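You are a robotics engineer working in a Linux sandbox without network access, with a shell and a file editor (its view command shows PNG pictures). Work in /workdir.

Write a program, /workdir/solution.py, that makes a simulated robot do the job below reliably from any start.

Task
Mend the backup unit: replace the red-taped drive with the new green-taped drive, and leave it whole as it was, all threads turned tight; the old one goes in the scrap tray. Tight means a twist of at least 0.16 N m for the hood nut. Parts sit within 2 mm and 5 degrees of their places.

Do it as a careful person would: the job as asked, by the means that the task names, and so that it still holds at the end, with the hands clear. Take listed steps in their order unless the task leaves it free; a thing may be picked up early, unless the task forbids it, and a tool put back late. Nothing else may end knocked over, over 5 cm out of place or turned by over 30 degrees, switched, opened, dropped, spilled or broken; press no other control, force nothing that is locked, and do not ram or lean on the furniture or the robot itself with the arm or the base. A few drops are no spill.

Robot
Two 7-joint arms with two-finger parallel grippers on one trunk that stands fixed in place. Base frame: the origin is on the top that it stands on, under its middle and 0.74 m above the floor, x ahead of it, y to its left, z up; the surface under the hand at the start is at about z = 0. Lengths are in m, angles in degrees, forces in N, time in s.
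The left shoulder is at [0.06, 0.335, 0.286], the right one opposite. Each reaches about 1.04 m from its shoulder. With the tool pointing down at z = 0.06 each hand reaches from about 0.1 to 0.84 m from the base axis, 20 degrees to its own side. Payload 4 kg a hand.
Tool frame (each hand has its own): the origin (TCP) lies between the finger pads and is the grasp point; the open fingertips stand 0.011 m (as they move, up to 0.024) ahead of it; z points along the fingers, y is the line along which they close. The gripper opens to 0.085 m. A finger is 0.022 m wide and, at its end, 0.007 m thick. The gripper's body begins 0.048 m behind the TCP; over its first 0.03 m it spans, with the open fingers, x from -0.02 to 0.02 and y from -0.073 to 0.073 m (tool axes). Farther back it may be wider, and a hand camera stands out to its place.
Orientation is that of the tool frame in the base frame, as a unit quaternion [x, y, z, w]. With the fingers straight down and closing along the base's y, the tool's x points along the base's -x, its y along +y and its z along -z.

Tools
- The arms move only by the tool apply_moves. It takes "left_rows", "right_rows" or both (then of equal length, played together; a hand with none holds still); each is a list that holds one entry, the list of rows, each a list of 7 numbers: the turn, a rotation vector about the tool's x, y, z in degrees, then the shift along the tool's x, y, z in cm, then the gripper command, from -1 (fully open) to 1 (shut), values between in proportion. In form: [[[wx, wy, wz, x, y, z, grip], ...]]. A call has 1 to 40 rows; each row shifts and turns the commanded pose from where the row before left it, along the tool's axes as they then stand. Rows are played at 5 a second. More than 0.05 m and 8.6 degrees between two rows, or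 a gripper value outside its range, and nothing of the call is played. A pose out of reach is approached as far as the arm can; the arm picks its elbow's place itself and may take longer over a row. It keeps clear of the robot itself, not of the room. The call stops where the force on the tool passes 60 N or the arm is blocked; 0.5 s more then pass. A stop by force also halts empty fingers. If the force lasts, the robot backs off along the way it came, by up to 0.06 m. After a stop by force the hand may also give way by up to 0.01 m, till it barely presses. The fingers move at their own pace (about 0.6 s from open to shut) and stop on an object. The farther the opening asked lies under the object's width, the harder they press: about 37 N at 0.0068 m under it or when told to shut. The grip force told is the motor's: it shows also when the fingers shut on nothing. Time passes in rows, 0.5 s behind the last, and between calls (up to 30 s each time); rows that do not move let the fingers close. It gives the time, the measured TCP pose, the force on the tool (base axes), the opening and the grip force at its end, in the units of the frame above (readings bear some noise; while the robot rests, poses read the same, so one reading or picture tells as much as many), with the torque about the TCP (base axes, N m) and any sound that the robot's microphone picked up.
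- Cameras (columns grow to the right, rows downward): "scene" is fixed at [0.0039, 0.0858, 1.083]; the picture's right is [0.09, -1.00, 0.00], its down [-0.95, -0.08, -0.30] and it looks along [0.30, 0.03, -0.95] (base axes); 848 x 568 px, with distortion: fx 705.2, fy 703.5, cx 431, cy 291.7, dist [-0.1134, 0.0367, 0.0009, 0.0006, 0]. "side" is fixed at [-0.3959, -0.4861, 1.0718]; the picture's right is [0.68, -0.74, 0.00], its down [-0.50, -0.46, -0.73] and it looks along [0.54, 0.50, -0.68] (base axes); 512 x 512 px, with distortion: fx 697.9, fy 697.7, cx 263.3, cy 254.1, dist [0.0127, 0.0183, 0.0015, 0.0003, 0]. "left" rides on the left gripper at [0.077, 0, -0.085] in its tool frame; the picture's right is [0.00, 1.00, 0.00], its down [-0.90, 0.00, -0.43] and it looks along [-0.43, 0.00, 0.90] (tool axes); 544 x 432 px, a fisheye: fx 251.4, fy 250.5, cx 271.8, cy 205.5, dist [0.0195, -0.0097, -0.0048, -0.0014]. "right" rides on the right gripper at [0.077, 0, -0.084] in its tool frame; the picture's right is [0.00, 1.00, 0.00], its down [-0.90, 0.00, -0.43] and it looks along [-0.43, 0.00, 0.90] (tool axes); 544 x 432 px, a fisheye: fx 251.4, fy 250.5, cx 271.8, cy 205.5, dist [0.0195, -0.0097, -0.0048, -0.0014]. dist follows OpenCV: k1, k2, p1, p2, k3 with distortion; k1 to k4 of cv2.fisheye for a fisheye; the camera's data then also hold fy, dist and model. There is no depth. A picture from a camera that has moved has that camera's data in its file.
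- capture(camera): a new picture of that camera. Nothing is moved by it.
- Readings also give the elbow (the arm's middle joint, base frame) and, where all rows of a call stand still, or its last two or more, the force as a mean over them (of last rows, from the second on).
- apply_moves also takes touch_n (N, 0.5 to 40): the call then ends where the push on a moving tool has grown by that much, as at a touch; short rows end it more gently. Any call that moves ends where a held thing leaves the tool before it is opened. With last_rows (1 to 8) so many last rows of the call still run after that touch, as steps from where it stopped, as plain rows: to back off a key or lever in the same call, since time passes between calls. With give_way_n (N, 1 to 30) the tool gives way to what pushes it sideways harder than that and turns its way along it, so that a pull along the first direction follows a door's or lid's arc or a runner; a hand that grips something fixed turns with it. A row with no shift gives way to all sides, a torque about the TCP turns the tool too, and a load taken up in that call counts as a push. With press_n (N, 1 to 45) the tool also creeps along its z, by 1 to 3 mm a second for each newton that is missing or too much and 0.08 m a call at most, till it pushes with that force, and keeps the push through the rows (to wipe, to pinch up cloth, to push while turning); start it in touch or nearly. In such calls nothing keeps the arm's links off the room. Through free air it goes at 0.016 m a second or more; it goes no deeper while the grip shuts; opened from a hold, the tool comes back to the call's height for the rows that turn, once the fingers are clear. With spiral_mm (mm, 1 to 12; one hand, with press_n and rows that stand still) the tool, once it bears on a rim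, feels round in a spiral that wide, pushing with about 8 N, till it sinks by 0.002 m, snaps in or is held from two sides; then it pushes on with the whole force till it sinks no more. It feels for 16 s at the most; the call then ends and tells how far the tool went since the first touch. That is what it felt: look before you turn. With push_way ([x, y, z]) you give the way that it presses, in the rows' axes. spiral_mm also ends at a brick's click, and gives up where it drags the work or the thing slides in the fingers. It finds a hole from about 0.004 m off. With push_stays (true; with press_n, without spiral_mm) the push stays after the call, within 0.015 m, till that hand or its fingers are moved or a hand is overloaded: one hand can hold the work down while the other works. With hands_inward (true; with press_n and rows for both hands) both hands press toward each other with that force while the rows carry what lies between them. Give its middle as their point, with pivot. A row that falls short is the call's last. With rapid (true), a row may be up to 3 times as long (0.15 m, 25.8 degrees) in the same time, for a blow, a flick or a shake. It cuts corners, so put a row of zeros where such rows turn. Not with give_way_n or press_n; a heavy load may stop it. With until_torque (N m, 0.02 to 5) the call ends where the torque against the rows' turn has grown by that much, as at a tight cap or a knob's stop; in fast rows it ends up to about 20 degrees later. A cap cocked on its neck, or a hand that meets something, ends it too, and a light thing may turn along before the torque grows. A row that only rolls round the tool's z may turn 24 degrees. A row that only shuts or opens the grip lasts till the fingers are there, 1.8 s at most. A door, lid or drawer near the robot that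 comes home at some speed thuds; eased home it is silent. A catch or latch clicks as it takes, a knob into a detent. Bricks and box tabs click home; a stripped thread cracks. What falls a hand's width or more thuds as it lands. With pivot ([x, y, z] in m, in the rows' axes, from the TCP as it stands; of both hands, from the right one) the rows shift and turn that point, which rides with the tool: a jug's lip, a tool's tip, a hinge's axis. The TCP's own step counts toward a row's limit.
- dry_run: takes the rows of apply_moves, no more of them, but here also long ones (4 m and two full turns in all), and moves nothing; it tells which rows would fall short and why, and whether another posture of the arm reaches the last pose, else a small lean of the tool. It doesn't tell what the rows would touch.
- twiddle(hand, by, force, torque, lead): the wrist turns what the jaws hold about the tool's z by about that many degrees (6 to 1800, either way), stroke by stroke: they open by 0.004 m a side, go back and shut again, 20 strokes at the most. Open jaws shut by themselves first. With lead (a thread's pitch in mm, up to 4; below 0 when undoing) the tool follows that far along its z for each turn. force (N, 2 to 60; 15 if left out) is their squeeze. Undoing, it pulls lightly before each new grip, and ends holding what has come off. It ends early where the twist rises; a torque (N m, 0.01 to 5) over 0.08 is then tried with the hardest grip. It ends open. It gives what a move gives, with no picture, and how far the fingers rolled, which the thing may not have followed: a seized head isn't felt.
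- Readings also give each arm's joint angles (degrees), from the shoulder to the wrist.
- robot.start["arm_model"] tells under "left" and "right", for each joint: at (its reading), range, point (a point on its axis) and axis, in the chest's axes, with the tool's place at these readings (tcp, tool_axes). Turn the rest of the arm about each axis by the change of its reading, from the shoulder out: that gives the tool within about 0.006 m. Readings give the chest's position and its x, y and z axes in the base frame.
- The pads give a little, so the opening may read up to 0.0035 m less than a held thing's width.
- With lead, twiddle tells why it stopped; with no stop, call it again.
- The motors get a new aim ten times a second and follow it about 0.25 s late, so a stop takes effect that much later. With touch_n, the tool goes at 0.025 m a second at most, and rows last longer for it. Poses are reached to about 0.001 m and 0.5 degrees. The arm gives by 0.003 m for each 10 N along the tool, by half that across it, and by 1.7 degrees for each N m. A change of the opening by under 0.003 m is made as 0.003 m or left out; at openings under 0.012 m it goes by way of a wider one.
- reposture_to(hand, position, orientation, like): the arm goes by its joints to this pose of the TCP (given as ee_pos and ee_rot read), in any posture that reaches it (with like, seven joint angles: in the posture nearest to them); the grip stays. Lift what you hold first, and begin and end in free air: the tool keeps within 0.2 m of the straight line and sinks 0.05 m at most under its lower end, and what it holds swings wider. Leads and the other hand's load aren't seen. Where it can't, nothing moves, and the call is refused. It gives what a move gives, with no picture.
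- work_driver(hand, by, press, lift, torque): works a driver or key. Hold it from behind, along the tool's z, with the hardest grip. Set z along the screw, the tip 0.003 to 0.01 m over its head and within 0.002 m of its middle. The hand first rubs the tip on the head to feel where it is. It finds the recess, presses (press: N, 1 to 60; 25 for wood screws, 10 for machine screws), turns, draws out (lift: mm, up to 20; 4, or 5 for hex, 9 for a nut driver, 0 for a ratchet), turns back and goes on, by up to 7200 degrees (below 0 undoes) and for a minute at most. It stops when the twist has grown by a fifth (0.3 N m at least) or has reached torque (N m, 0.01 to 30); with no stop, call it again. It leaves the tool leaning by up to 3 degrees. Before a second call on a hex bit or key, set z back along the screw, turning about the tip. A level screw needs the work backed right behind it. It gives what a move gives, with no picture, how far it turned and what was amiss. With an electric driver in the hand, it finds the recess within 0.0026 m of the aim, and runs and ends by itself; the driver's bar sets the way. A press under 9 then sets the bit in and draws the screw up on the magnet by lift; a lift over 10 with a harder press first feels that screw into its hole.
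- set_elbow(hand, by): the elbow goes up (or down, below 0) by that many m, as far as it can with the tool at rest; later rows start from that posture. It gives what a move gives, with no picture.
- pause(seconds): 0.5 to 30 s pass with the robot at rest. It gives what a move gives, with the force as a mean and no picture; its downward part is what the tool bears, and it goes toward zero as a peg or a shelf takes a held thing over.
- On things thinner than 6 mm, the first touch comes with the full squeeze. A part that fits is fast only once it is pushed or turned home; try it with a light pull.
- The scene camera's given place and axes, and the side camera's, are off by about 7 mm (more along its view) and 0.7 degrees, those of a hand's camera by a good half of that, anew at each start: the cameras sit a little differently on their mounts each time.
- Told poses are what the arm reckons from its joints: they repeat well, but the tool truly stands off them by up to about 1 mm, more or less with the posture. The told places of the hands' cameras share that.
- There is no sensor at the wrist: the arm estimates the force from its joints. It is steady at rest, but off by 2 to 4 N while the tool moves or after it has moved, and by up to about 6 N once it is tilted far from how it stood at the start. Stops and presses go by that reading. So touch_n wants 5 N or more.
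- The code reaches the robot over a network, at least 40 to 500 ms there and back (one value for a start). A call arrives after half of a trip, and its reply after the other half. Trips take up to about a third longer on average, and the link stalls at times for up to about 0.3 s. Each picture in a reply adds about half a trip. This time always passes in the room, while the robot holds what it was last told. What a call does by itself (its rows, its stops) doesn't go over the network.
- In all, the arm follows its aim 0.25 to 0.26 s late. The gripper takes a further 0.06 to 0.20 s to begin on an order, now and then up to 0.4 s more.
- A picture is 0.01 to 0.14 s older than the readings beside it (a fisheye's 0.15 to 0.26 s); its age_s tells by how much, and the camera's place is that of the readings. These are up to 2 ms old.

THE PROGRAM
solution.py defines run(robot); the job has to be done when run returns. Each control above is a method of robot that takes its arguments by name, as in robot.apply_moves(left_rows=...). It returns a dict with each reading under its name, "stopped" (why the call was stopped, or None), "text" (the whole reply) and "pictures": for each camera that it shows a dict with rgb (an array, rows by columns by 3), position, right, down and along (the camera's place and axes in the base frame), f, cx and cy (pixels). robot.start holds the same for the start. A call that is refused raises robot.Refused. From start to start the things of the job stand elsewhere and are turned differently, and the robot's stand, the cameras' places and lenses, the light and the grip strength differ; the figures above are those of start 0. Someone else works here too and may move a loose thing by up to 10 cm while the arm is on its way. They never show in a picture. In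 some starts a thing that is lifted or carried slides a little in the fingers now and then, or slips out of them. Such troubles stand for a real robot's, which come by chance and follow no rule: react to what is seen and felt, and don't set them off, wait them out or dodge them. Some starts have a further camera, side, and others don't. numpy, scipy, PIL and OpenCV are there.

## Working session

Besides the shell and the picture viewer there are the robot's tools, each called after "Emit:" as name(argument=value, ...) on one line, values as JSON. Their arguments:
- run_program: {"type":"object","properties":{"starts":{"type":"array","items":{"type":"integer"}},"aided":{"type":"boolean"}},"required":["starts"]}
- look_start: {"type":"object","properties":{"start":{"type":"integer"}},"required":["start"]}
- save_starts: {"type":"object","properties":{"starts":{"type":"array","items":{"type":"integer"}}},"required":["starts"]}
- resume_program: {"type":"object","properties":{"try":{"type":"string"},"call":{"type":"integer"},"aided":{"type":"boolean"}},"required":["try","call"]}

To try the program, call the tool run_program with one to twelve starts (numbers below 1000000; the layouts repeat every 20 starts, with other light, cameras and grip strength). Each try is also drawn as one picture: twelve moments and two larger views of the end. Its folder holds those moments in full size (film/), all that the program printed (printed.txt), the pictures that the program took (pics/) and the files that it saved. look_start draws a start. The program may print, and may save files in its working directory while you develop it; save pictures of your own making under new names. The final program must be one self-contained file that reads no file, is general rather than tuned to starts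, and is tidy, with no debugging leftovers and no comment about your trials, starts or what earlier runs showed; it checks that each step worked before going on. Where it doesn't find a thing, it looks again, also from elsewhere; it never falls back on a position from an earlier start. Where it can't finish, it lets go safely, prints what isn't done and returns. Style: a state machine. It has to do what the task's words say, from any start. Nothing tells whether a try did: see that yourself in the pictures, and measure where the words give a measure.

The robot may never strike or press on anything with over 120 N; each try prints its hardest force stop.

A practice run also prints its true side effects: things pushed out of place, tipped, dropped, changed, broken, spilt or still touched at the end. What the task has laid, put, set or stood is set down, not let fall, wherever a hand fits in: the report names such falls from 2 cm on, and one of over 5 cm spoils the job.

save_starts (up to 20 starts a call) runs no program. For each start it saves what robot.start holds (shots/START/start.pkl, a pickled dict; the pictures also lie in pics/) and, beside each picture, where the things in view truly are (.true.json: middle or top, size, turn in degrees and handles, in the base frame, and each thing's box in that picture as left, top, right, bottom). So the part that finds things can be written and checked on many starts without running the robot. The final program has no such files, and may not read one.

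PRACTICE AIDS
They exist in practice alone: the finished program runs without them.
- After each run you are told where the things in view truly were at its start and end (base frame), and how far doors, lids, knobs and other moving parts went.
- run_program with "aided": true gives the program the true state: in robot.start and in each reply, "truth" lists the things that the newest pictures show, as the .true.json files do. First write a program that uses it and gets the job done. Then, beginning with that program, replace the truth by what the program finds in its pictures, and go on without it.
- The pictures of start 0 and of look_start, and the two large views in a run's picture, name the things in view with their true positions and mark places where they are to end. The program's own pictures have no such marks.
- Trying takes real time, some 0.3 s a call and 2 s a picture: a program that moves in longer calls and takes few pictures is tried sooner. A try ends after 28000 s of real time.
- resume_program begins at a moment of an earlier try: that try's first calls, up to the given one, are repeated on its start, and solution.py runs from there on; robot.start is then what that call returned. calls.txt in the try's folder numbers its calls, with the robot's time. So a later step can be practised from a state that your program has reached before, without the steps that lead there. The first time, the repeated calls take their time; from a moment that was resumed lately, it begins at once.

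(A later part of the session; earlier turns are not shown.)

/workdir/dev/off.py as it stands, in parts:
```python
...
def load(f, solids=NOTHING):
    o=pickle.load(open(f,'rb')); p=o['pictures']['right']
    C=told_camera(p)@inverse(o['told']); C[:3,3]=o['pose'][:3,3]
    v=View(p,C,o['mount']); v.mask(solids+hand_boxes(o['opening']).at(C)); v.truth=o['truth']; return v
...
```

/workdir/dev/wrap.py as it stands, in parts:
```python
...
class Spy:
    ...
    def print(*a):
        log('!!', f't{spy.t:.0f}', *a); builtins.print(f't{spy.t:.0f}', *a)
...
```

```bash
cd /workdir && cat src/e_bench.py
```

```text
# ---------------------------------------------------------------- finding and handling the parts

CLEARANCE = 18 * MM
APPROACH = 45 * MM
SURVEY_HEIGHT = 0.30
LEVELS = (BOARD_TOP, 0.0, BOARD_TOP + TRAY_FLOOR, BAY_FLOOR, HOOD_SEAT, BAR_SEAT, NUT_SEAT)
RESTING = spread(4, 4, 0.4, 0.3, 0.3, 4)
ANYHOW = spread(6, 6, 6, 12, 12, 12)
JUST_GRIPPED = spread(2, 0.3, 0.6, 0.3, 1, 0.4)
CARRIED = spread(0.4, 0.2, 4, 0.3, 1.5, 0.3)
SWUNG = spread(3, 0.3, 4, 0.5, 12, 0.5)
GOOD_FIT = 0.55


class Part:
    """A loose thing: where it was last seen, where it belongs, and where it is to wait."""

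    def __init__(self, name, model, grips=()):
        self.name, self.model, self.grips = name, model, grips
        self.pose = self.seat = self.spot = None
        self.lost = False

    def middle(self):
        return self.model.middle_at(self.pose)

    def offset(self, pose):
        """Level distance, height and tilt from a pose."""
        way = self.middle() - self.model.middle_at(pose)
        tilt = min(lean(inverse(pose) @ self.pose @ twin) for twin in self.model.twins)
        return np.hypot(*way[:2]), way[2], tilt


class Hold:
    """A grip on a part with the camera on one side, and the tool pose that takes it."""

    def __init__(self, part, grip, twin, side):
        self.part, self.grip = part, grip
        self.in_hand = inverse(grip.tool @ turn('z', side))
        self.tool = part.pose @ twin @ inverse(self.in_hand)

    def tool_for(self, goal):
        return goal @ inverse(self.in_hand)

    def room(self, tool, obstacles):
        """The least gap to the obstacles while the hand comes and shuts, or opens and goes."""
        open_hand = hand_boxes(self.grip.opening)
        swept = open_hand + open_hand.at(shift(z=-APPROACH / 2)) + hand_boxes(self.grip.width + 3 * MM)
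        return swept.at(tool).gap(obstacles)


class Bench:
    """What is known of the work place, and the skills of looking, taking and laying down."""

    def __init__(self, arm):
        self.arm = arm
        self.unit = self.board = self.holder = self.hold = None
        self.nuts = [Part(f'{which} hood nut', NUT, NUT_GRIPS) for which in ('right', 'left')]
        self.hood, self.bar = Part('hood', HOOD, HOOD_GRIPS), Part('retaining bar', BAR, BAR_GRIPS)
        self.old_drive = Part('red-taped drive', OLD_DRIVE, DRIVE_GRIPS)
        self.new_drive = Part('green-taped drive', NEW_DRIVE, DRIVE_GRIPS)
        self.tray = Part('scrap tray', TRAY)
        self.parts = [self.tray, self.hood, self.bar, self.old_drive, self.new_drive, *self.nuts]

    # ---- what is in the way

    def others(self, part):
        held = self.hold and self.hold.part
        return [other for other in self.parts
                if other.pose is not None and not other.lost and other not in (part, held)]

    def solids(self, but=None):
        boxes = NOTHING if self.unit is None else CASE.at(self.unit)
        if self.holder is not None:
            boxes += HOLDER.at(self.holder)
        return sum((part.model.boxes.at(part.pose) for part in self.others(but)), boxes)

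    def obstacles(self, but=None):
        return self.solids(but) + (NOTHING if self.unit is None else DRIVE_ROW.at(self.unit))

    def hand(self):
        """The hand with what it holds, in the tool frame."""
        if self.hold:
            return hand_boxes(self.hold.grip.width) + self.hold.part.model.boxes.at(self.hold.in_hand)
        return hand_boxes(self.arm.asked_opening) + hand_boxes(self.arm.opening)

    def clear_above(self, tool):
        """The pose, raised until the hand and its load are clear of everything."""
        hand, obstacles = self.hand(), self.obstacles()
        while hand.at(tool).gap(obstacles) < CLEARANCE or hand.at(tool).bottom() < BOARD_TOP + CLEARANCE:
            tool = raised(tool, 4 * MM)
        return tool

    def travel(self, target):
        """Go up, across at the lowest height that is clear, and down to the target."""
        hand, obstacles, start = self.hand(), self.obstacles(), self.arm.aim
        for height in np.arange(max(start[2, 3], target[2, 3]), 0.45, 10 * MM):
            up, over = raised(start, height - start[2, 3]), raised(target, height - target[2, 3])
            across = [pose for pose in self.arm.path([up, over], 12 * MM) if pose[2, 3] > height - 1e-6]
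            if all(hand.at(pose).gap(obstacles) > CLEARANCE - 3 * MM
                   and hand.at(pose).bottom() > BOARD_TOP + CLEARANCE - 3 * MM for pose in across):
                break
        corners = [pose for pose, end in ((up, start), (over, target)) if pose[2, 3] > end[2, 3] + MM]
        self.arm.go(*[pose for pose in (*corners, target) for _ in range(2)])

    # ---- looking

    def look(self, subject=None):
        """A picture in which all that may hide the subject is masked."""
        view = self.arm.look()
        hand = hand_boxes(self.arm.opening) if self.hold and self.hold.part is subject else self.hand()
        view.mask(self.solids(subject) + hand.at(view.carrier))
        return view

    def look_at(self, point, subject=None, swing=0, height=None, back=30 * MM):
        """Take a picture of a point from above, with the camera swung round from its usual side."""
        if not self.hold:
            self.arm.asked_opening = FULL_OPENING
        height = height or max(point[2] + 75 * MM, 0.12)
        tool = upright(point[0], point[1], height, 90 + swing) @ FINGERS_DOWN @ shift(x=-back)
        tool = self.clear_above(within_reach(tool))
        if subject is not None and subject.lost:
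            tool = raised(tool, max(0.0, 0.16 - tool[2, 3]))
        self.travel(within_reach(tool))
        view = self.look(subject)
        self.notice_changes(view, subject)
        return view

    def notice_changes(self, view, subject):
        """Mark the things on the board that are plainly not where they were."""
        for part in self.others(subject):
            if part.model.boxes.at(part.pose).bottom() < BAY_FLOOR - 2 * MM:
                score, in_sight = evidence(part.model, part.pose[None], [view])
                near = np.linalg.norm(part.middle() - view.origin) < 0.32
                if near and in_sight[0] > 0.15 * np.maximum(part.model.weights, 0).sum() and score[0] < -0.6 * in_sight[0]:
                    part.lost = True

    def top_of(self, part, pose):
        return np.r_[part.model.middle_at(pose)[:2], part.model.boxes.at(pose).corners()[:, 2].max()]

    def find(self, part, width=RESTING):
        """Measure a part from two sides where it should be; if it is not there, search for it."""
        if part.pose is not None and not part.lost:
            views = [self.look_at(self.top_of(part, part.pose), part, back=back) for back in (0.095, 0.005)]
            pose, quality = refine(part.model, part.pose, views, width)
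            if quality > GOOD_FIT:
                part.pose = pose
                return
        self.search(part)

    def lookouts(self, hint):
        """Places to look down on, with the camera's swing: the hint, then all over and around the board."""
        low, high = self.board.low, self.board.high
        grid = [(x, y, BOARD_TOP) for x in np.linspace(low[0], high[0], 5) for y in np.linspace(low[1], high[1], 3)]
        points = sorted(placed(self.unit, np.array(grid)), key=lambda point: np.linalg.norm(point - hint))
        return [(hint, 0), (hint, -110), *zip(points, itertools.cycle((0, -70, 50)))]

    def search(self, part, hint=None):
        if hint is None:
            hint = self.unit[:3, 3] if part.pose is None else part.middle()
        part.lost, views, tried = True, [], []
        for point, swing in self.lookouts(hint):
            views.append(self.look_at(point, part, swing, SURVEY_HEIGHT))
            for pose, quality in self.candidates(part, views[-1:], views[-3:])[:2]:
                middle = part.model.middle_at(pose)
                if quality > 0.3 and all(np.linalg.norm(middle - other) > 15 * MM for other in tried):
                    tried.append(middle)
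                    if self.examine(part, pose):
                        return
        raise Mishap(f'the {part.name} is not to be found')

    def plausible(self, part, pose):
        """Whether the part would lie on something, near the board, and not in another loose part."""
        boxes = part.model.boxes.at(pose)
        return (self.board.overhang(part.model.middle_at(pose)[None])[0] < 0.2 and boxes.bottom() > -8 * MM
                and boxes.gap(self.obstacles(part) + self.board.boxes) < 10 * MM
                and all(np.linalg.norm(other.middle() - part.model.middle_at(pose)) > 14 * MM
                        for other in self.others(part) if other is not self.tray and part is not self.tray))

    def candidates(self, part, sources, views, near=None):
        """Poses of a part that the pictures suggest, with their quality, the best first."""
        model = part.model
        poses = guesses(model, sources, (BOARD_TOP, BAY_FLOOR, HOOD_SEAT, BAR_SEAT, NUT_SEAT), model.rests)
        middles = model.middle_at(poses)
        on_unit = np.abs(placed(inverse(self.unit), middles)[:, :2] / [0.09, 0.06]).max(1) < 1
        keep = on_unit | (middles[:, 2] < BOARD_TOP + np.abs(model.middle).max() + 5 * MM) | (middles[:, 2] < 0.06)
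        keep &= self.board.overhang(middles) < 0.2
        if near is not None:
            keep &= np.linalg.norm(middles - model.middle_at(near), axis=1) < 40 * MM
        starts = best_apart(model, poses[keep], views, 5) + ([] if near is None else [near])
        found = []
        for start in starts:
            free = refine(model, start, views, ANYHOW)
            rest = refine(model, settled(model, free[0], LEVELS), views, RESTING)
            pose, quality = free if free[1] > rest[1] + 0.12 else rest
            if self.plausible(part, pose):
                found.append((pose, quality))
        return sorted(found, key=lambda fit: -fit[1])

    def examine(self, part, pose):
        """Look at a candidate closely from two sides, and take it for the part if it fits well."""
        top = self.top_of(part, pose)
        views = [self.look_at(top, part, swing, top[2] + 0.1, back) for swing, back in ((-90, 0.0), (0, 30 * MM))]
        found = self.candidates(part, views, views, near=pose)
        if found and found[0][1] > GOOD_FIT:
            part.pose, part.lost = found[0][0], False
        return not part.lost

    def gauge(self, width):
        """Measure how the held part lies in the hand. Gives its pose."""
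        part = self.hold.part
        view = self.look(part)
        pose, quality = refine(part.model, view.carrier @ self.hold.in_hand, [view], width)
        if quality > 0.4:
            self.hold.in_hand = inverse(view.carrier) @ pose
        part.pose = view.carrier @ self.hold.in_hand
        return part.pose

    # ---- planning

    def spots(self, part, near, rests=(np.eye(4),)):
        """Poses on bare board in which a part is clear of the rest, the nearest first."""
        taken = self.obstacles(part)
        for other in self.parts:
            if other is not part and other.spot is not None:
                taken += other.model.boxes.at(other.spot)
        options = []
        for rest, angle in itertools.product(rests, (0, -90, 90, 180)):
            pose = part.model.resting(rest, heading(self.unit) + angle, 0.0)
            outline = self.board.places[:, None] + part.model.boxes.at(pose).corners()
            for place in self.board.places[self.board.room_at(outline).min(1) > 13 * MM]:
                options.append((np.linalg.norm(place[:2] - near[:2]) + abs(angle) * 0.3 * MM, place, pose))
        for _, place, pose in sorted(options, key=lambda option: option[0]):
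            if part.model.boxes.at(shift(*place) @ pose).gap(taken) > CLEARANCE:
                yield shift(*place) @ pose

    def holds(self, part, top_only):
        """All ways in which the hand can take a part as it lies, each with its cost."""
        obstacles, holds = self.obstacles(part), []
        for (rank, grip), twin, side in itertools.product(enumerate(part.grips), part.model.twins, (0, 180)):
            hold = Hold(part, grip, twin, side)
            if (top_only and not grip.from_top) or not in_reach(hold.tool) or abs(hold.tool[2, 1]) > 0.45:
                continue
            room = hold.room(hold.tool, obstacles)
            if min(room, hold.room(hold.tool, self.board.boxes) + MM) > 0.3 * MM:
                outside = self.board.overhang(hand_boxes(grip.opening).at(hold.tool).corners()).max()
                cost = (0.05 * rank + abs(wrapped(facing(hold.tool) - 90)) / 180 + 5 * abs(hold.tool[2, 1])
                        + 8 * max(outside - 0.04, 0) - 100 * min(room, 5 * MM))
                holds.append((cost, hold))
        return holds

    def plan(self, part, goals, roomy, top_only=False):
        """The easiest hold that brings a part to the first goal that can be reached, and that goal."""
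        holds = [(0, self.hold)] if self.hold else self.holds(part, top_only)
        obstacles, room = self.obstacles(part), 0.3 * MM
        if roomy:
            obstacles, room = obstacles + self.board.beyond, 10 * MM
        for goal in goals if holds else ():
            options = []
            for cost, hold in holds:
                tool = hold.tool_for(goal)
                if (in_reach(tool) and in_reach(raised(tool, 50 * MM)) and abs(tool[2, 1]) < 0.1
                        and hold.room(tool, obstacles) > room and hold.room(tool, self.board.boxes) > -MM):
                    options.append((cost + abs(wrapped(facing(tool) - 90)) / 90, hold))
            if options:
                return min(options, key=lambda option: option[0])[1], goal
        return None

    # ---- handling

    def approach(self, hold):
        """Bring the open fingers round a part."""
        self.arm.asked_opening = hold.grip.opening
        self.travel(hold.tool @ shift(z=-APPROACH))
        if self.arm.feel(hold.tool, STEADY) and np.linalg.norm(self.arm.pose[:3, 3] - hold.tool[:3, 3]) > 3 * MM:
            raise Mishap(f'the fingers met something on their way to the {hold.part.name}')
        self.arm.settle(hold.tool)

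    def check_grip(self, hold):
        if abs(self.arm.opening - hold.grip.width) > 4.5 * MM:
            raise Mishap(f'the fingers do not hold the {hold.part.name}')
        self.hold = hold

    def take(self, hold):
        self.approach(hold)
        self.arm.open_to(0.0)
        self.check_grip(hold)
        self.gauge(JUST_GRIPPED)

    def lift(self):
        """Draw the held part straight up, slowly at first, until it is clear."""
        self.arm.go(raised(self.arm.aim, 14 * MM), stride=STEADY)
        self.check_grip(self.hold)

    def release(self, opening=None):
        part, opening = self.hold.part, opening or self.hold.grip.opening
        part.pose, self.hold = self.arm.pose @ self.hold.in_hand, None
        self.arm.open_to(opening)

    def withdraw(self):
        self.arm.go(self.arm.aim @ shift(z=-APPROACH), stride=3 * STEADY)

    def set_down(self, goal):
        """Carry the held part to a resting pose, lower it until it touches, and let go."""
        hold = self.hold
        self.travel(raised(hold.tool_for(goal), CLEARANCE + 4 * MM))
        self.check_grip(hold)
        if not hold.grip.from_top or hold.part.grips is DRIVE_GRIPS:
            self.gauge(CARRIED if hold.grip.from_top else SWUNG)
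            self.arm.settle(raised(hold.tool_for(goal), 8 * MM))
        if not self.arm.feel(raised(hold.tool_for(goal), -10 * MM)):
            raise Mishap(f'the {hold.part.name} did not come to rest')
        self.release()
        hold.part.pose = shift(*hold.part.middle()[:2] - hold.part.model.middle_at(goal)[:2]) @ goal
        self.withdraw()

    def move_to_board(self, part):
        """Stand a part on bare board, or else lay it where it is easier to take."""
        near = part.middle() if part.spot is None else part.spot[:3, 3]
        plan = (self.plan(part, self.spots(part, near), roomy=True)
                or self.plan(part, self.spots(part, self.board.roomiest(), part.model.rests[1:3]), roomy=True))
        if not plan:
            raise Mishap(f'there is no way to move the {part.name}')
        hold, goal = plan
        if not self.hold:
            self.take(hold)
        self.lift()
        self.set_down(goal)
        self.find(part)

    def fetch(self, part, goals, top_only):
        """Take a part so that it can go to one of the goals, setting it right first if need be."""
        self.find(part)
        for _ in range(3):
            plan = self.plan(part, goals, False, top_only)
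            if plan:
                self.take(plan[0])
                self.lift()
                return plan[1]
            self.move_to_board(part)
        raise Mishap(f'the {part.name} cannot be taken the right way')

    def fit(self, part, entry, home):
        """Put a part on its seat; it meets its guides at entry above that, and is in below home."""
        self.fetch(part, [part.seat], top_only=True)
        for _ in range(3):
            self.travel(self.clear_above(self.hold.tool_for(part.seat)))
            self.check_grip(self.hold)
            self.gauge(CARRIED)
            tool = self.hold.tool_for(part.seat)
            if not self.arm.feel(raised(tool, entry + 4 * MM), STEADY):
                self.arm.settle(raised(tool, entry + 3 * MM))
            if self.sink(tool, home):
                self.release()
                return
        raise Mishap(f'the {part.name} does not go in')

    def sink(self, tool, home):
        """Lower the held part, feeling round if it stands on an edge. Tells whether it got home."""
        for last_chance in (False, True):
            lowest = raised(self.arm.aim, tool[2, 3] - 5 * MM - self.arm.aim[2, 3])
            self.arm.feel(lowest, STEADY if self.arm.aim[2, 3] > tool[2, 3] + 30 * MM else GENTLE)
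            if self.gauge(CARRIED)[2, 3] - self.hold.part.seat[2, 3] < home:
                return True
            if not last_chance:
                self.arm.press(10, rows=5, spiral_mm=4)
        return False
```

```bash
cd /workdir && cat src/f_job.py; cat dev/wrap.py; cat dev/stop_survey.py
```

```text
# ---------------------------------------------------------------- the job

THREAD_PITCH = 0.8  # mm
TIGHT = 0.3  # N m, well over what the task asks for
PLUG_PUSH = (30, 42)  # N
ATTEMPTS = 5
CALIBRATION_LOOKS = (  # camera swing, height, and how far the tool stands back from the unit's middle
    (0, 0.20, 0.045), (-45, 0.19, 0.04), (-85, 0.19, 0.03), (-85, 0.28, 0.0), (0, 0.19, 0.085),
    (0, 0.19, 0.0), (45, 0.19, 0.04), (85, 0.19, 0.03), (85, 0.28, 0.0))


class State(Enum):
    GET_READY = auto()
    FIND_UNIT = auto()
    CALIBRATE_CAMERA = auto()
    SURVEY_BOARD = auto()
    REMOVE_RIGHT_NUT = auto()
    REMOVE_LEFT_NUT = auto()
    REMOVE_HOOD = auto()
    REMOVE_BAR = auto()
    SCRAP_OLD_DRIVE = auto()
    FIT_NEW_DRIVE = auto()
    FIT_BAR = auto()
    FIT_HOOD = auto()
    FIT_LEFT_NUT = auto()
    FIT_RIGHT_NUT = auto()
    CHECK_RESULT = auto()
    DONE = auto()
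    RECOVER = auto()


class Job:
    """The state machine. Each state has a method of its name, which raises Mishap unless it worked."""

    def __init__(self, robot):
        self.robot = robot
        self.arm = Arm(robot, 'right')
        self.bench = Bench(self.arm)
        self.views = []

    def run(self):
        step = state = State.GET_READY
        failures = dict.fromkeys(State, 0)
        while state is not State.DONE and failures[step] < ATTEMPTS:
            try:
                getattr(self, state.name.lower())()
            except (Mishap, self.robot.Refused) as mishap:
                print(f'{self.words(state)}: {mishap}')
                failures[step] += 1
                state = State.RECOVER
            else:
                if state is not State.RECOVER:
                    step = State(step.value + 1)
                state = State.RECOVER if any(part.lost for part in self.bench.parts) else step
        self.leave()
        left = [self.words(State(number)) for number in range(step.value, State.DONE.value)]
        print('Not done: ' + ', '.join(left) if left else 'The backup unit is mended.')

    @staticmethod
    def words(state):
        return state.name.lower().replace('_', ' ')

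    # ---- getting to know the place

    def get_ready(self):
        """Swing the left arm out to the side, and lift the right one above everything."""
        idle = Arm(self.robot, 'left')
        high = raised(idle.pose, max(0.0, 0.36 - idle.pose[2, 3]))
        rest = upright(*SHOULDERS['left'][:2], 0.4, 70) @ shift(x=0.44) @ FINGERS_DOWN
        idle.go(high, rest @ turn('z', bearing(high, 'left') - facing(high)))
        self.arm.go(raised(self.arm.aim, max(0.0, SURVEY_HEIGHT + 0.02 - self.arm.aim[2, 3])))

    def board_middle(self):
        """Roughly where the fixed cameras see the teal board."""
        ticks = np.arange(-0.8, 0.8, 0.01)
        grid = np.dstack(np.meshgrid(ticks[ticks > 0.05], ticks, BOARD_TOP)).reshape(-1, 3)
        teal = np.zeros(len(grid), bool)
        for name in {'scene', 'side'} & set(self.robot.start['pictures']):
            picture = self.robot.capture(camera=name)['pictures'][name]
            view = View(picture, np.eye(4), told_camera(picture))
            row, column, seen = view.lookup(grid)
            teal |= seen & (view.paints[row, column, PAINTS.index('teal')] > 0.5)
        return np.median(grid[teal], axis=0) if teal.any() else self.arm.pose[:3, 3]

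    def find_unit(self):
        middle = self.board_middle()
        for x, y in ((0, 0), (-0.08, -0.15), (-0.08, 0.15), (0.1, 0.15), (0.1, -0.15), (0, -0.35), (0, 0.35)):
            view = self.bench.look_at(middle + [x, y, 0], height=SURVEY_HEIGHT + 0.02, back=0.05)
            if not self.views:
                self.arm.order(self.robot.set_elbow, by=0.3)
            self.views.append(view)
            for guess in best_apart(CLOSED_UNIT, guesses(CLOSED_UNIT, [view], [0], CLOSED_UNIT.rests), [view], 4):
                pose, quality = refine(CLOSED_UNIT, guess, [view], spread(5, 5, 6, 0, 0, 6))
                if quality > 0.62:
                    self.place_unit(upright(*pose[:2, 3], 0, wrapped(2 * heading(pose), 180) / 2))
                    return
        raise Mishap('the backup unit is not in sight')

    def place_unit(self, unit, closed=True):
        """Take note of the unit's pose, and of the seats that go with it."""
        bench = self.bench
        if bench.new_drive.seat is not None:
            bench.new_drive.seat = unit @ inverse(bench.unit) @ bench.new_drive.seat
        bench.unit = unit
        bench.hood.seat, bench.bar.seat = raised(unit, HOOD_SEAT), raised(unit, BAR_SEAT)
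        for nut, side in zip(bench.nuts, (-1, 1)):
            nut.seat = unit @ shift(side * STUD_X, 0, NUT_SEAT)
        for part in (bench.hood, *bench.nuts) if closed else ():
            part.pose = part.seat

    def calibrate_camera(self):
        """Learn how the camera truly sits on the hand from looks at the two nuts."""
        bench, arm, sightings, miss = self.bench, self.arm, [], np.inf
        for swing, height, back in CALIBRATION_LOOKS:
            view = bench.look_at(bench.unit[:3, 3], swing=swing, height=height, back=back)
            view.mask(hand_boxes(arm.opening).at(view.carrier))
            self.views.append(view)
            sightings += nut_sightings(bench.unit, view)
            if sightings:
                arm.mount, unit, miss = calibrated(arm.told_mount, bench.unit, sightings)
                self.place_unit(unit)
        if len(sightings) < 8 or miss > 0.6:
            raise Mishap('the looks at the unit do not agree')

    def survey_board(self):
        """Map the board, find the tray and the new drive, and choose where the parts will wait."""
        bench = self.bench
        for along in (0.12, -0.05, -0.22):
            self.views.append(bench.look_at(placed(bench.unit, np.array([[along, -0.07, 0]]))[0], height=SURVEY_HEIGHT))
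        for view in self.views:
            view.frame = view.carrier @ self.arm.mount
        bench.board = Board(bench.unit, self.views)
        for part in (bench.tray, bench.new_drive):
            bench.search(part, self.arm.pose[:3, 3] * [1, 1, 0])
        bench.holder = raised(bench.new_drive.pose, -bench.new_drive.pose[2, 3])
        bench.new_drive.spot = bench.new_drive.pose
        for part in (bench.hood, bench.bar, *bench.nuts):
            part.spot = next((spot for spot in bench.spots(part, part.seat[:3, 3]) if self.handy(part, spot)), None)
        bench.new_drive.spot = None

    def handy(self, part, spot):
        """Whether the hand has ample reach and room to leave a part at a spot."""
        grip = part.grips[0]
        tool = spot @ grip.tool
        taken = sum((other.model.boxes.at(other.spot) for other in self.bench.parts if other.spot is not None),
                    self.bench.obstacles(part) + self.bench.board.beyond)
        return in_reach(tool, spare=35 * MM) and hand_boxes(grip.opening).at(tool).gap(taken) > CLEARANCE

    # ---- taking apart

    def put_aside(self, part):
        bench = self.bench
        if bench.hold or not self.stands_aside(part):
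            bench.move_to_board(part)
        if not self.stands_aside(part):
            raise Mishap(f'the {part.name} does not stand aside')
        part.spot = None

    def stands_aside(self, part):
        bench, boxes = self.bench, part.model.boxes.at(part.pose)
        return (abs(boxes.bottom() - BOARD_TOP) < 3 * MM and part.offset(shift(*part.pose[:3, 3]))[2] < 10
                and boxes.gap(CASE.at(bench.unit)) > 10 * MM and bench.board.overhang(boxes.corners()).max() == 0)

    def remove_nut(self, nut):
        bench = self.bench
        bench.find(nut, spread(1.5, 1.5, 3, 0, 0, 0))
        if nut.offset(nut.seat)[0] < 4 * MM:
            self.unscrew(nut)
        self.put_aside(nut)

    def thread_hold(self, nut):
        """The hold on a nut that is on its stud, with the tool on the stud's axis."""
        nut.pose = raised(nut.seat, np.clip(nut.offset(nut.seat)[1], 0, 6 * MM))
        return Hold(nut, NUT_GRIPS[0], np.eye(4), 0)

    def unscrew(self, nut):
        bench, hold = self.bench, self.thread_hold(nut)
        bench.approach(hold)
        for _ in range(6):
            stopped = self.arm.order(self.robot.twiddle, by=-720, force=30, lead=-THREAD_PITCH, torque=0.5)
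            if 'come off' in stopped:
                self.arm.asked_opening = 0.0
                bench.check_grip(hold)
                hold.in_hand = hold.in_hand @ shift(z=-MM)
                self.arm.open_to(0.0)
                return
        raise Mishap(f'the {nut.name} does not come off')

    def remove_right_nut(self):
        self.remove_nut(self.bench.nuts[0])

    def remove_left_nut(self):
        self.remove_nut(self.bench.nuts[1])

    def remove_hood(self):
        self.bench.find(self.bench.hood)
        self.put_aside(self.bench.hood)

    def remove_bar(self):
        bar = self.bench.bar
        if bar.pose is None:
            bar.pose = bar.seat
        self.bench.find(bar)
        self.put_aside(bar)

    def measure_case(self, most):
        """Measure the open case by its rim. Gives how far it has moved, and follows it if that is over most."""
        bench = self.bench
        views = [bench.look_at(bench.unit[:3, 3], swing=swing, height=0.2) for swing in (-90, 0)]
        for view in views:
            view.mask(bench.obstacles() + bench.hand().at(view.carrier))
        pose, quality = refine(RIM, bench.unit, views, spread(1.5, 1.5, 0.5, 0, 0, 1))
        if quality > GOOD_FIT:
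            self.place_unit(upright(*pose[:2, 3], 0, heading(pose)), closed=False)

    def tray_floor(self):
        tray = self.bench.tray.pose
        return upright(*tray[:2, 3], BOARD_TOP + TRAY_FLOOR, heading(tray))

    def in_tray(self):
        corners = OLD_DRIVE.boxes.at(inverse(self.tray_floor()) @ self.bench.old_drive.pose).corners()
        return (np.abs(corners) < TRAY.boxes.corners().max(0)).all()

    def scrap_old_drive(self):
        bench, drive = self.bench, self.bench.old_drive
        bench.find(bench.tray)
        if drive.pose is None:
            self.measure_case(0)
            bench.search(drive)
            if abs(drive.pose[2, 3] - BAY_FLOOR) > 3 * MM or lean(drive.pose) > 3:
                drive.pose = None
                raise Mishap('the red-taped drive is not seen in its bay')
            bench.new_drive.seat = upright(*drive.pose[:2, 3], BAY_FLOOR,
                                           heading(bench.unit) + 90 * round(wrapped(heading(drive.pose) - heading(bench.unit)) / 90))
        else:
            bench.find(drive)
        if self.in_tray():
            return
        holds = bench.holds(drive, top_only=True) if lean(drive.pose) < 30 else []
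        if holds:
            bench.take(min(holds, key=lambda option: option[0])[1])
            bench.lift()
            self.tip_into_tray()
        else:
            goals = [self.tray_floor() @ OLD_DRIVE.resting(rest, angle, 0.0)
                     for angle in (0, 180) for rest in OLD_DRIVE.rests[1:3]]
            bench.set_down(bench.fetch(drive, goals, top_only=False))
        bench.find(drive, spread(10, 8, 0.5, 0.5, 0.5, 8))
        if not self.in_tray():
            raise Mishap('the red-taped drive does not lie in the tray')

    def tipping_arcs(self):
        """Ways to stand the held drive's foot in the tray and let it turn in the fingers until it lies.

        Each is a list of tool poses, with the pose in which the drive ends.
        """
        hold = self.bench.hold
        tips = placed(inverse(hold.in_hand), fingertip(hold.grip.width) * UP[None])[0, 2]
        pinch = np.array([[0, 0, (tips + DRIVE_LENGTH) / 2]])
        pinch_in_hand = placed(hold.in_hand, pinch)[0]
        for last_lean, side, way in itertools.product((0, 22, 35), (0, 180), (0, 180)):
            foot = self.tray_floor() @ turn('z', way) @ shift(x=DRIVE_LENGTH / 2)
            arc = []
            for share in np.linspace(0, 1, 18):
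                drive = foot @ turn('y', -22 - 58 * share) @ shift(x=5 * MM)
                tool = foot @ turn('y', -22 - (last_lean - 22) * share) @ FINGERS_DOWN @ turn('z', side)
                tool[:3, 3] = placed(drive, pinch)[0] - rotated(tool, pinch_in_hand)
                arc.append(tool)
            lying = foot @ turn('y', -90) @ shift(x=5 * MM)
            yield arc, lying @ turn('z', 0 if (arc[0] @ hold.in_hand)[:3, 1] @ foot[:3, 1] > 0 else 180)

    def tip_into_tray(self):
        bench, arm = self.bench, self.arm
        bench.travel(bench.clear_above(arm.aim))
        bench.gauge(CARRIED)
        obstacles, hand = bench.obstacles(), hand_boxes(79 * MM)
        arcs = [(arc, lying) for arc, lying in self.tipping_arcs()
                if all(in_reach(tool) and hand.at(tool).gap(obstacles) > -MM for tool in arc)]
        if not arcs:
            raise Mishap('there is no room to lay the drive in the tray')
        arc, lying = min(arcs, key=lambda option: abs(wrapped(facing(option[0][0]) - 90)) // 60)
        bench.travel(raised(arc[0], CLEARANCE + 4 * MM))
        bench.check_grip(bench.hold)
        if not arm.feel(raised(arc[0], -10 * MM)):
            raise Mishap('the drive did not meet the floor of the tray')
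        early = arm.pose[2, 3] - arc[0][2, 3]
        arm.go(*[raised(tool, early * (1 - share)) for tool, share in zip(arc, np.linspace(0, 1, len(arc)))])
        bench.release(79 * MM)
        bench.old_drive.pose = lying
        bench.withdraw()

    # ---- putting together

    def seated(self, part, height=1.5 * MM):
        aside, above, tilt = part.offset(part.seat)
        return aside < 2 * MM and above < height and tilt < 4

    def fit(self, part, entry, home):
        """Fit a part unless it is found on its seat already."""
        bench = self.bench
        if part.offset(part.seat)[0] < 4 * MM:
            bench.find(part, spread(1, 1, 2, 0.5, 0.5, 1))
            if self.seated(part, home):
                return
        bench.fit(part, entry, home)
        bench.withdraw()
        bench.find(part, spread(1, 1, 2, 0.5, 0.5, 1))
        if not self.seated(part, home):
            raise Mishap(f'the {part.name} is not on its seat')

    def fit_new_drive(self):
        bench, arm, drive = self.bench, self.arm, self.bench.new_drive
        self.fit(drive, entry=66 * MM, home=5 * MM)
        on_top = drive.seat @ Grip(0, DRIVE_LENGTH / MM, 0, 0, 0).tool
        on_top = on_top @ turn('z', 0 if abs(wrapped(facing(on_top) - 90)) < 90 else 180)
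        arm.asked_opening = 0.0
        bench.travel(raised(on_top, CLEARANCE))
        if not arm.feel(raised(on_top, -4 * MM)):
            raise Mishap('the fingers did not meet the top of the drive')
        for force in PLUG_PUSH:
            if not arm.heard('snap'):
                arm.press(force, rows=6)
        bench.withdraw()
        bench.find(drive, spread(1, 1, 1, 0.5, 0.5, 1))
        if not self.seated(drive):
            raise Mishap('the new drive is not home')

    def fit_bar(self):
        self.measure_case(0)
        self.fit(self.bench.bar, entry=STUD_TOP - BAR_SEAT, home=2.5 * MM)

    def fit_hood(self):
        self.fit(self.bench.hood, entry=14 * MM, home=2.5 * MM)

    def fit_nut(self, nut):
        bench, arm = self.bench, self.arm
        self.fit(nut, entry=STUD_TOP - NUT_SEAT, home=8.5 * MM)
        hold = self.thread_hold(nut)
        hold.tool = raised(hold.tool, 1.2 * MM)
        bench.approach(hold)
        tight = 0
        for _ in range(7):
            stopped = arm.order(self.robot.twiddle, by=720, force=37, lead=THREAD_PITCH, torque=TIGHT)
            tight = tight + 1 if 'rose to the torque' in stopped else 0
            if tight == 2 or arm.pose[2, 3] < (nut.seat @ hold.grip.tool)[2, 3] - 1.5 * MM:
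                break
        arm.open_to(hold.grip.opening)
        bench.withdraw()
        nut.pose = nut.seat
        bench.find(nut, spread(0.5, 0.5, 3, 0, 0, 0))
        if tight < 2 or not self.seated(nut, 2 * MM):
            raise Mishap(f'the {nut.name} is not tight')

    def fit_left_nut(self):
        self.fit_nut(self.bench.nuts[1])

    def fit_right_nut(self):
        self.fit_nut(self.bench.nuts[0])

    def check_result(self):
        """The old drive has to lie in the tray still."""
        self.scrap_old_drive()

    # ---- after a mishap

    def recover(self):
        """Empty the hand safely, then find whatever is not known to be in its place."""
        bench, arm = self.bench, self.arm
        if bench.hold and abs(arm.opening - bench.hold.grip.width) > 4.5 * MM:
            part, bench.hold = bench.hold.part, None
            part.pose, part.lost = shift(*arm.pose[:2, 3]), True
        if bench.hold:
            bench.gauge(SWUNG)
            bench.move_to_board(bench.hold.part)
        elif bench.board is not None:
            bench.withdraw()
        for part in bench.parts:
            if part.lost:
                bench.search(part)

    def leave(self):
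        """Put down what is still held, and take the hand clear."""
        arm = self.arm
        for move in (lambda: self.bench.hold and arm.feel(raised(arm.aim, -arm.aim[2, 3]), STEADY),
                     lambda: arm.open_to(max(arm.opening, min(arm.opening + 15 * MM, FULL_OPENING))),
                     lambda: arm.go(within_reach(raised(arm.aim, max(0.0, SURVEY_HEIGHT - arm.aim[2, 3]))))):
            try:
                move()
            except (Mishap, self.robot.Refused) as mishap:
                print(f'leaving: {mishap}')


def run(robot):
    Job(robot).run()


# ======== development wrapper (never part of the final file)
import pickle, sys, time, traceback, builtins
_LOG = None
def log(*a):
    builtins.print(*a, file=_LOG, flush=True)
def fm(p):
    return '(%.1f %.1f %.1f h%.1f l%.1f)' % (*(p[:3, 3] * 1000), heading(p), lean(p))
def p_near(o, s): return s.job.bench.tray.pose is not None and np.linalg.norm(s.job.bench.tray.pose[:2, 3] - o['right_ee_pos'][:2]) < 0.06 and o['right_ee_pos'][2] < 0.1
class Spy:
    def __init__(s, robot):
        s.r = robot; s.start = robot.start; s.Refused = robot.Refused; s.n = 0; s.calls = 0; s.t = 0; s.truth = {}; s.job = None; s.last = robot.start
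    def __getattr__(s, name):
        def call(**k):
            s.calls += 1
            o = getattr(s.r, name)(**k)
            s.things = o.get('truth', getattr(s, 'things', []))
            if name == 'capture':
                s.n += 1
                if k['camera'] == 'right' and s.job:
                    pickle.dump(dict(pictures=o['pictures'], truth=o.get('truth', []), pose=s.job.arm.pose, mount=s.job.arm.mount, told=s.job.arm.told_mount, opening=s.job.arm.opening), open('p%03d.pkl' % s.n, 'wb'))
                return o
            if name == 'dry_run': return o
            s.t = o['t']
            extra = [l[:230] for l in o['text'].split('\n') if not l.startswith(('left_', 'right_', 'chest', 't:', 'head', 'left joints', 'right joints', 'strokes'))]
            if s.job and s.job.bench.old_drive.pose is not None and p_near(o, s): extra.append(str([(t['centre'], t['yaw'], t['tilt']) for t in s.things if t['name'] == 'red-taped drive']))
            opts = {a: b for a, b in k.items() if not a.endswith('rows') and a != 'hand'}
            p = np.array(o['right_ee_pos']) * 1000; F = o['right_ft_force']
            log(f"    #{s.calls} t{s.t:.0f} {name[:5]} {opts or ''} p=({p[0]:.1f} {p[1]:.1f} {p[2]:.1f}) w={o['right_grip_width']*1000:.1f} F=({F[0]:.0f} {F[1]:.0f} {F[2]:.0f}) j7={o['right_joint angles'][6]:.0f} {' | '.join(extra)}")
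            return o
        return call
NAMES = {'right hood nut': 'hood nut', 'left hood nut': 'hood nut', 'hood': 'black hood', 'retaining bar': 'bar'}
def vs_truth(spy, part):
    if part.pose is None: return 'None'
    m = part.middle(); n = NAMES.get(part.name, part.name)
    c = [t for t in getattr(spy, 'things', []) if n in t['name'] and 'centre' in t]
    s = fm(part.pose)
    if c:
        t = min(c, key=lambda t: np.linalg.norm(m - t['centre']))
        s += ' err=(%.1f %.1f %.1f) true yaw %s tilt %s' % (*((m - t['centre']) * 1000), t.get('yaw'), t.get('tilt'))
    return s
_plain_run = run
def run(robot):
    global _LOG, refine, print
    _LOG = open('log.txt', 'w'); spy = Spy(robot); job = Job(spy); spy.job = job
    plain_refine = refine; Q = []
    def refine(model, pose, views, width):
        r = plain_refine(model, pose, views, width); Q.append(r[1]); return r
    def print(*a):
        log('!!', f't{spy.t:.0f}', *a); builtins.print(f't{spy.t:.0f}', *a)
    def hook(obj, name, after=None, before=None):
        f = getattr(obj, name)
        def g(*a, **k):
            if before: before(*a)
            r = f(*a, **k)
            if after: after(r, *a)
            return r
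        setattr(obj, name, g)
    b = job.bench
    for st in State:
        if st is not State.DONE: hook(job, st.name.lower(), before=lambda st=st: log('==', st.name, f't{spy.t:.0f} #{spy.calls}', [p.name for p in b.parts if p.lost] or ''))
    hook(b, 'find', lambda r, p, *a: log(f'  find p{spy.n}', p.name, 'q=%.2f' % Q[-1], vs_truth(spy, p)))
    hook(b, 'search', lambda r, p, *a: log(f'  searched p{spy.n}', p.name, vs_truth(spy, p)), lambda p, *a: log(f'  SEARCH p{spy.n}', p.name, 'q=%.2f' % Q[-1]))
    hook(b, 'candidates', lambda r, p, *a: log(f'   cands p{spy.n}', [(fm(x), round(float(q), 2)) for x, q in r[:3]]))
    hook(b, 'gauge', lambda r, *a: log(f'  gauge p{spy.n}', 'q=%.2f' % Q[-1], 'in hand', fm(FINGERS_DOWN @ b.hold.in_hand), vs_truth(spy, b.hold.part)))
    hook(b, 'take', before=lambda h: log('  take', h.part.name, h.part.grips.index(h.grip), fm(h.tool)))
    hook(job, 'place_unit', lambda r, u, *a: log('  unit', fm(u), 'q=%.2f' % Q[-1]) if b.board is not None else None)
    hook(job, 'calibrate_camera', lambda r: log('  unit', fm(b.unit)))
    hook(job, 'survey_board', lambda r: log('  board', b.board.low, b.board.high, [(p.name, fm(p.spot)) for p in b.parts if p.spot is not None]))
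    if 'DEV' in globals(): DEV(job, spy, hook)
    try:
        job.run()
    except Exception:
        log(traceback.format_exc()); builtins.print("CRASH", traceback.format_exc().splitlines()[-1][:150])
def DEV(job, spy, hook):
    def stop(): raise SystemError('stop')
    hook(job, 'remove_right_nut', before=stop)
```

View /workdir/start0/pics/000_scene.png

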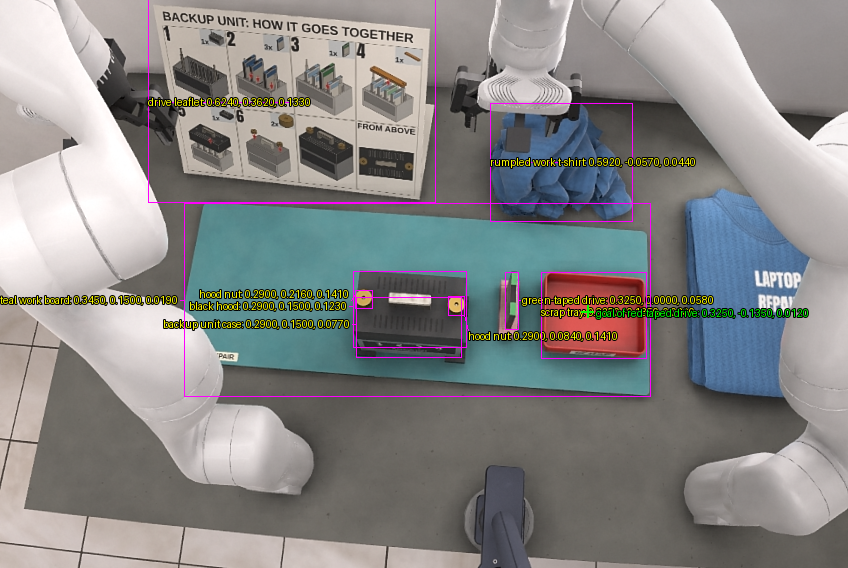

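```bash
cd /workdir && ls runs | tail -30 && cat dev/off.py && ls dev && nproc && cat runs/018_start1/log.txt | grep -v '^    #' | head -40
```

```text
013_start6
013_start7
013_start8
013_start9
014_start11
014_start12
014_start13
014_start14
014_start15
014_start16
014_start17
014_start19
014_start20
014_start23
014_start3
014_start31
015_start0
016_start0
016_start18
016_start3
017_start0
017_start18
017_start3
017_start6
018_start1
018_start12
018_start15
018_start4
018_start6
018_start9
import pickle,glob,time,sys
exec(''.join(open(f).read() for f in sorted(glob.glob('/workdir/src/[a-f]_*.py'))))
np.set_printoptions(precision=2,suppress=True,linewidth=170)
def fm(p): return '(%.1f %.1f %.1f h%.1f l%.1f)' % (*(p[:3, 3] * 1000), heading(p), lean(p))
def load(f, solids=NOTHING):
    o=pickle.load(open(f,'rb')); p=o['pictures']['right']
    C=told_camera(p)@inverse(o['told']); C[:3,3]=o['pose'][:3,3]
    v=View(p,C,o['mount']); v.mask(solids+hand_boxes(o['opening']).at(C)); v.truth=o['truth']; return v
def draw(v,model,pose,k=3,reach=1.5e-3,pad=25):
    im=cv2.resize(v.picture['rgb'][:,:,::-1].copy(),None,fx=k,fy=k,interpolation=cv2.INTER_CUBIC); P=[]
    for f in model.faces:
        g=f.at(pose)
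        if f.sharp and g.normal@normalised(v.origin-g.middle)>0.22:
            for q,s in zip(v.project(g.rim),v.lookup(g.rim)[2]):
                cv2.circle(im,tuple(np.rint((q+.5)*k-.5).astype(int)),1,(255,0,255) if s else (255,0,0),-1); P.append(q)
    for q in find_edges(model,pose,v,reach)[1]: cv2.circle(im,tuple(np.rint((q+.5)*k-.5).astype(int)),1,(0,255,0),-1)
    P=np.array(P); a=np.maximum((P.min(0)-pad)*k,0).astype(int); b=((P.max(0)+pad)*k).astype(int)
    return im[a[1]:b[1],a[0]:b[0]]
def sheet(L,f='a.png'):
    h=max(i.shape[0] for i in L); cv2.imwrite(f,np.hstack([cv2.copyMakeBorder(i,0,h-i.shape[0],0,4,0) for i in L]))
base.py
e1.py
e10.py
e11.py
e12.py
e13.py
e14.py
e2.py
e3.py
e4.py
e5.py
e6.py
e7.py
e8.py
e9.py
kin.py
mounts.pkl
mounts2.pkl
off.py
stop_survey.py
t1.py
t2.py
t3.py
t4.py
t5.py
v1.py
v2.py
v3.py
v4.py
wrap.py
2
== GET_READY t0 #0 
== FIND_UNIT t3 #2 
== CALIBRATE_CAMERA t8 #7 
  unit (290.1 199.8 0.0 h90.2 l0.0)
== SURVEY_BOARD t29 #25 
  SEARCH p15 scrap tray q=1.00
   cands p16 [('(324.6 -83.9 11.9 h90.0 l0.1)', 1.0)]
   cands p18 [('(324.2 -84.4 7.7 h90.0 l0.2)', 0.88), ('(324.3 -84.4 7.6 h-90.0 l0.3)', 0.86)]
  searched p18 scrap tray (324.2 -84.4 7.7 h90.0 l0.2) err=(-0.7 0.6 -0.8) true yaw -90.0 tilt 0
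  SEARCH p18 green-taped drive q=0.88
   cands p19 [('(324.4 48.0 12.0 h89.9 l0.4)', 0.65), ('(374.0 39.2 57.7 h62.7 l94.5)', 0.43), ('(374.7 38.7 43.0 h50.7 l90.0)', 0.42)]
   cands p21 [('(325.1 49.7 7.9 h90.3 l0.1)', 0.82), ('(325.1 49.7 7.9 h90.3 l0.1)', 0.82), ('(304.4 131.9 55.0 h-166.0 l90.0)', 0.35)]
  searched p21 green-taped drive (325.1 49.7 7.9 h90.3 l0.1) err=(0.1 -0.3 -0.1) true yaw -90.0 tilt 0
  board [-0.376 -0.196] [0.38  0.084] [('hood', '(422.1 204.2 8.0 h90.2 l0.0)'), ('right hood nut', '(430.7 4.2 8.0 h-179.8 l0.0)'), ('left hood nut', '(430.8 -59.8 8.0 h-179.8 l0.0)')]
== REMOVE_RIGHT_NUT t56 #43 
  find p23 right hood nut q=0.77 (290.0 133.7 134.0 h90.2 l0.0) err=(-0.0 -0.3 1.0) true yaw -90.0 tilt 0
  find p25 right hood nut q=0.95 (438.0 4.2 7.8 h90.8 l0.0) err=(0.0 0.2 -0.2) true yaw -100.0 tilt 0
== REMOVE_LEFT_NUT t312 #67 
  find p27 left hood nut q=0.86 (289.8 265.4 133.0 h90.2 l0.0) err=(-0.2 -0.6 0.0) true yaw -90.0 tilt 0
!! t557 remove left nut: the part slipped out of the fingers
== RECOVER t557 #84 
  SEARCH p27 left hood nut q=0.86
   cands p28 [('(439.1 -64.2 12.0 h-150.5 l0.0)', 0.96), ('(432.4 -61.0 14.9 h-19.0 l63.1)', 0.42), ('(358.7 -373.3 8.0 h74.9 l0.0)', 0.39)]
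   cands p30 [('(439.9 -64.6 8.2 h-152.4 l0.0)', 0.94), ('(439.9 -64.6 8.2 h-78.6 l0.0)', 0.94), ('(429.1 -62.1 14.6 h34.4 l79.7)', 0.46)]
  searched p30 left hood nut (439.9 -64.6 8.2 h-152.4 l0.0) err=(-0.1 -0.6 0.2) true yaw -113.0 tilt 0
== REMOVE_LEFT_NUT t568 #91 
  find p32 left hood nut q=0.95 (439.9 -64.9 7.8 h-152.4 l0.0) err=(-0.1 -0.9 -0.2) true yaw -113.0 tilt 0
== REMOVE_HOOD t572 #95 
  find p34 hood q=0.76 (289.6 199.5 86.1 h90.0 l0.3) err=(-0.3 -0.4 0.1) true yaw -90.0 tilt 0
  take hood 0 (289.9 199.6 160.9 h90.0 l179.7)
  gauge p35 q=0.75 in hand (0.5 -0.2 -74.7 h-0.1 l0.5) (289.1 200.2 86.1 h89.8 l1.0) err=(0.4 -0.3 0.1) true yaw -90.0 tilt 0
  find p37 hood q=0.74 (421.6 204.4 7.7 h90.4 l0.2) err=(-0.5 -0.5 -0.3) true yaw -90.0 tilt 0
== REMOVE_BAR t597 #116 
  find p39 retaining bar q=0.96 (290.0 200.0 120.3 h89.8 l0.2) err=(0.0 0.1 0.3) true yaw -90.0 tilt 0
!! t602 remove bar: there is no way to move the retaining bar
== RECOVER t602 #120 
== REMOVE_BAR t604 #121 
  find p41 retaining bar q=1.00 (289.8 199.6 120.4 h89.9 l0.2) err=(-0.2 -0.4 0.4) true yaw -90.0 tilt 0
!! t608 remove bar: there is no way to move the retaining bar
== RECOVER t608 #125 
```

```bash
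cd /workdir && ls shots | tr '\n' ' '; python3 - <<'E'
import json,glob,numpy as np
for s in range(20):
    f=glob.glob(f'shots/{s}/pics/*scene.true.json')
    if not f: continue
    T=json.load(open(f[0])); T=T if isinstance(T,list) else T.get('things',T)
    c=[t for t in T if 'case' in t['name']][0]['centre']
    out=[]
    for t in T:
        if any(k in t['name'] for k in ('case','nut','hood','board','tray','taped','goal')): continue
        p=np.array(t.get('centre',t.get('top')))-[c[0],c[1],0]
        out.append('%s(%d %d %d|%s|%s)'%(t['name'][:10],*(p*1000),' '.join('%d'%(1000*x) for x in t.get('size',[])),t.get('yaw')))
    print(s,np.round(c[:2],2),' '.join(out))
E
```

```text
0 1 10 11 12 13 14 15 16 17 18 19 2 3 4 5 6 7 8 9 0 [0.29 0.15] scrap(35 -285 12|154 119|-90.0) rumpled wo(302 -207 44||None) drive leaf(334 212 133|420 193 265|-93.0)
1 [0.29 0.2 ] scrap(35 -285 12|154 119|-90.0) drive leaf(310 245 133|420 193 265|-89.0) rumpled wo(302 -207 44||None)
2 [0.29 0.1 ] scrap(35 -285 12|154 119|-90.0) drive leaf(326 183 133|420 193 265|-95.0) rumpled wo(302 -207 44||None)
3 [0.29 0.1 ] scrap(35 -285 12|154 119|-90.0) drive leaf(319 169 133|420 193 265|-90.0) rumpled wo(302 -207 44||None)
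4 [0.29 0.1 ] scrap(35 -285 12|154 119|-90.0) drive leaf(323 160 133|420 193 265|-87.0) rumpled wo(302 -207 44||None)
5 [0.29 0.1 ] scrap(35 -285 12|154 119|-90.0) drive leaf(315 117 133|420 193 265|-92.0) rumpled wo(302 -207 44||None)
6 [0.24 0.15] scrap(35 -285 12|154 119|-90.0) rumpled wo(302 -207 44||None) drive leaf(324 185 133|420 193 265|-94.0)
7 [0.29 0.  ] scrap(35 -285 12|154 119|-90.0) rumpled wo(302 -207 44||None) drive leaf(337 183 133|420 193 265|-90.0)
8 [0.29 0.1 ] scrap(35 -285 12|154 119|-90.0) rumpled wo(302 -207 44||None) drive leaf(311 215 133|420 193 265|-91.0)
9 [0.29 0.1 ] scrap(35 -285 12|154 119|-90.0) rumpled wo(302 -207 44||None) drive leaf(342 134 133|420 193 265|-89.0)
10 [0.29 0.1 ] scrap(35 -285 12|154 119|-90.0) drive leaf(333 114 133|420 193 265|-86.0) rumpled wo(302 -207 44||None)
11 [0.29 0.1 ] scrap(35 -285 12|154 119|-90.0) drive leaf(315 237 133|420 193 265|-88.0) rumpled wo(302 -207 44||None)
12 [0.24 0.15] scrap(35 -285 12|154 119|-90.0) rumpled wo(302 -207 44||None) drive leaf(331 118 133|420 193 265|-88.0)
13 [0.29 0.2 ] scrap(35 -285 12|154 119|-90.0) rumpled wo(302 -207 44||None) drive leaf(340 203 133|420 193 265|-91.0)
14 [0.24 0.05] scrap(35 -285 12|154 119|-90.0) drive leaf(341 163 133|420 193 265|-89.0) rumpled wo(302 -207 44||None)
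15 [0.24 0.1 ] scrap(35 -285 12|154 119|-90.0) drive leaf(324 112 133|420 193 265|-86.0) rumpled wo(302 -207 44||None)
16 [0.29 0.15] scrap(35 -285 12|154 119|-90.0) drive leaf(330 171 133|420 193 265|-89.0) rumpled wo(302 -207 44||None)
17 [0.29 0.1 ] scrap(35 -285 12|154 119|-90.0) rumpled wo(302 -207 44||None) drive leaf(325 238 133|420 193 265|-87.0)
18 [0.29 0.15] scrap(-2 -242 12|154 119|9.0) drive leaf(327 154 133|420 193 265|-87.0) rumpled wo(302 -207 44||None)
19 [0.29 0.1 ] scrap(35 -285 12|154 119|-90.0) drive leaf(327 173 133|420 193 265|-86.0) rumpled wo(302 -207 44||None)
```

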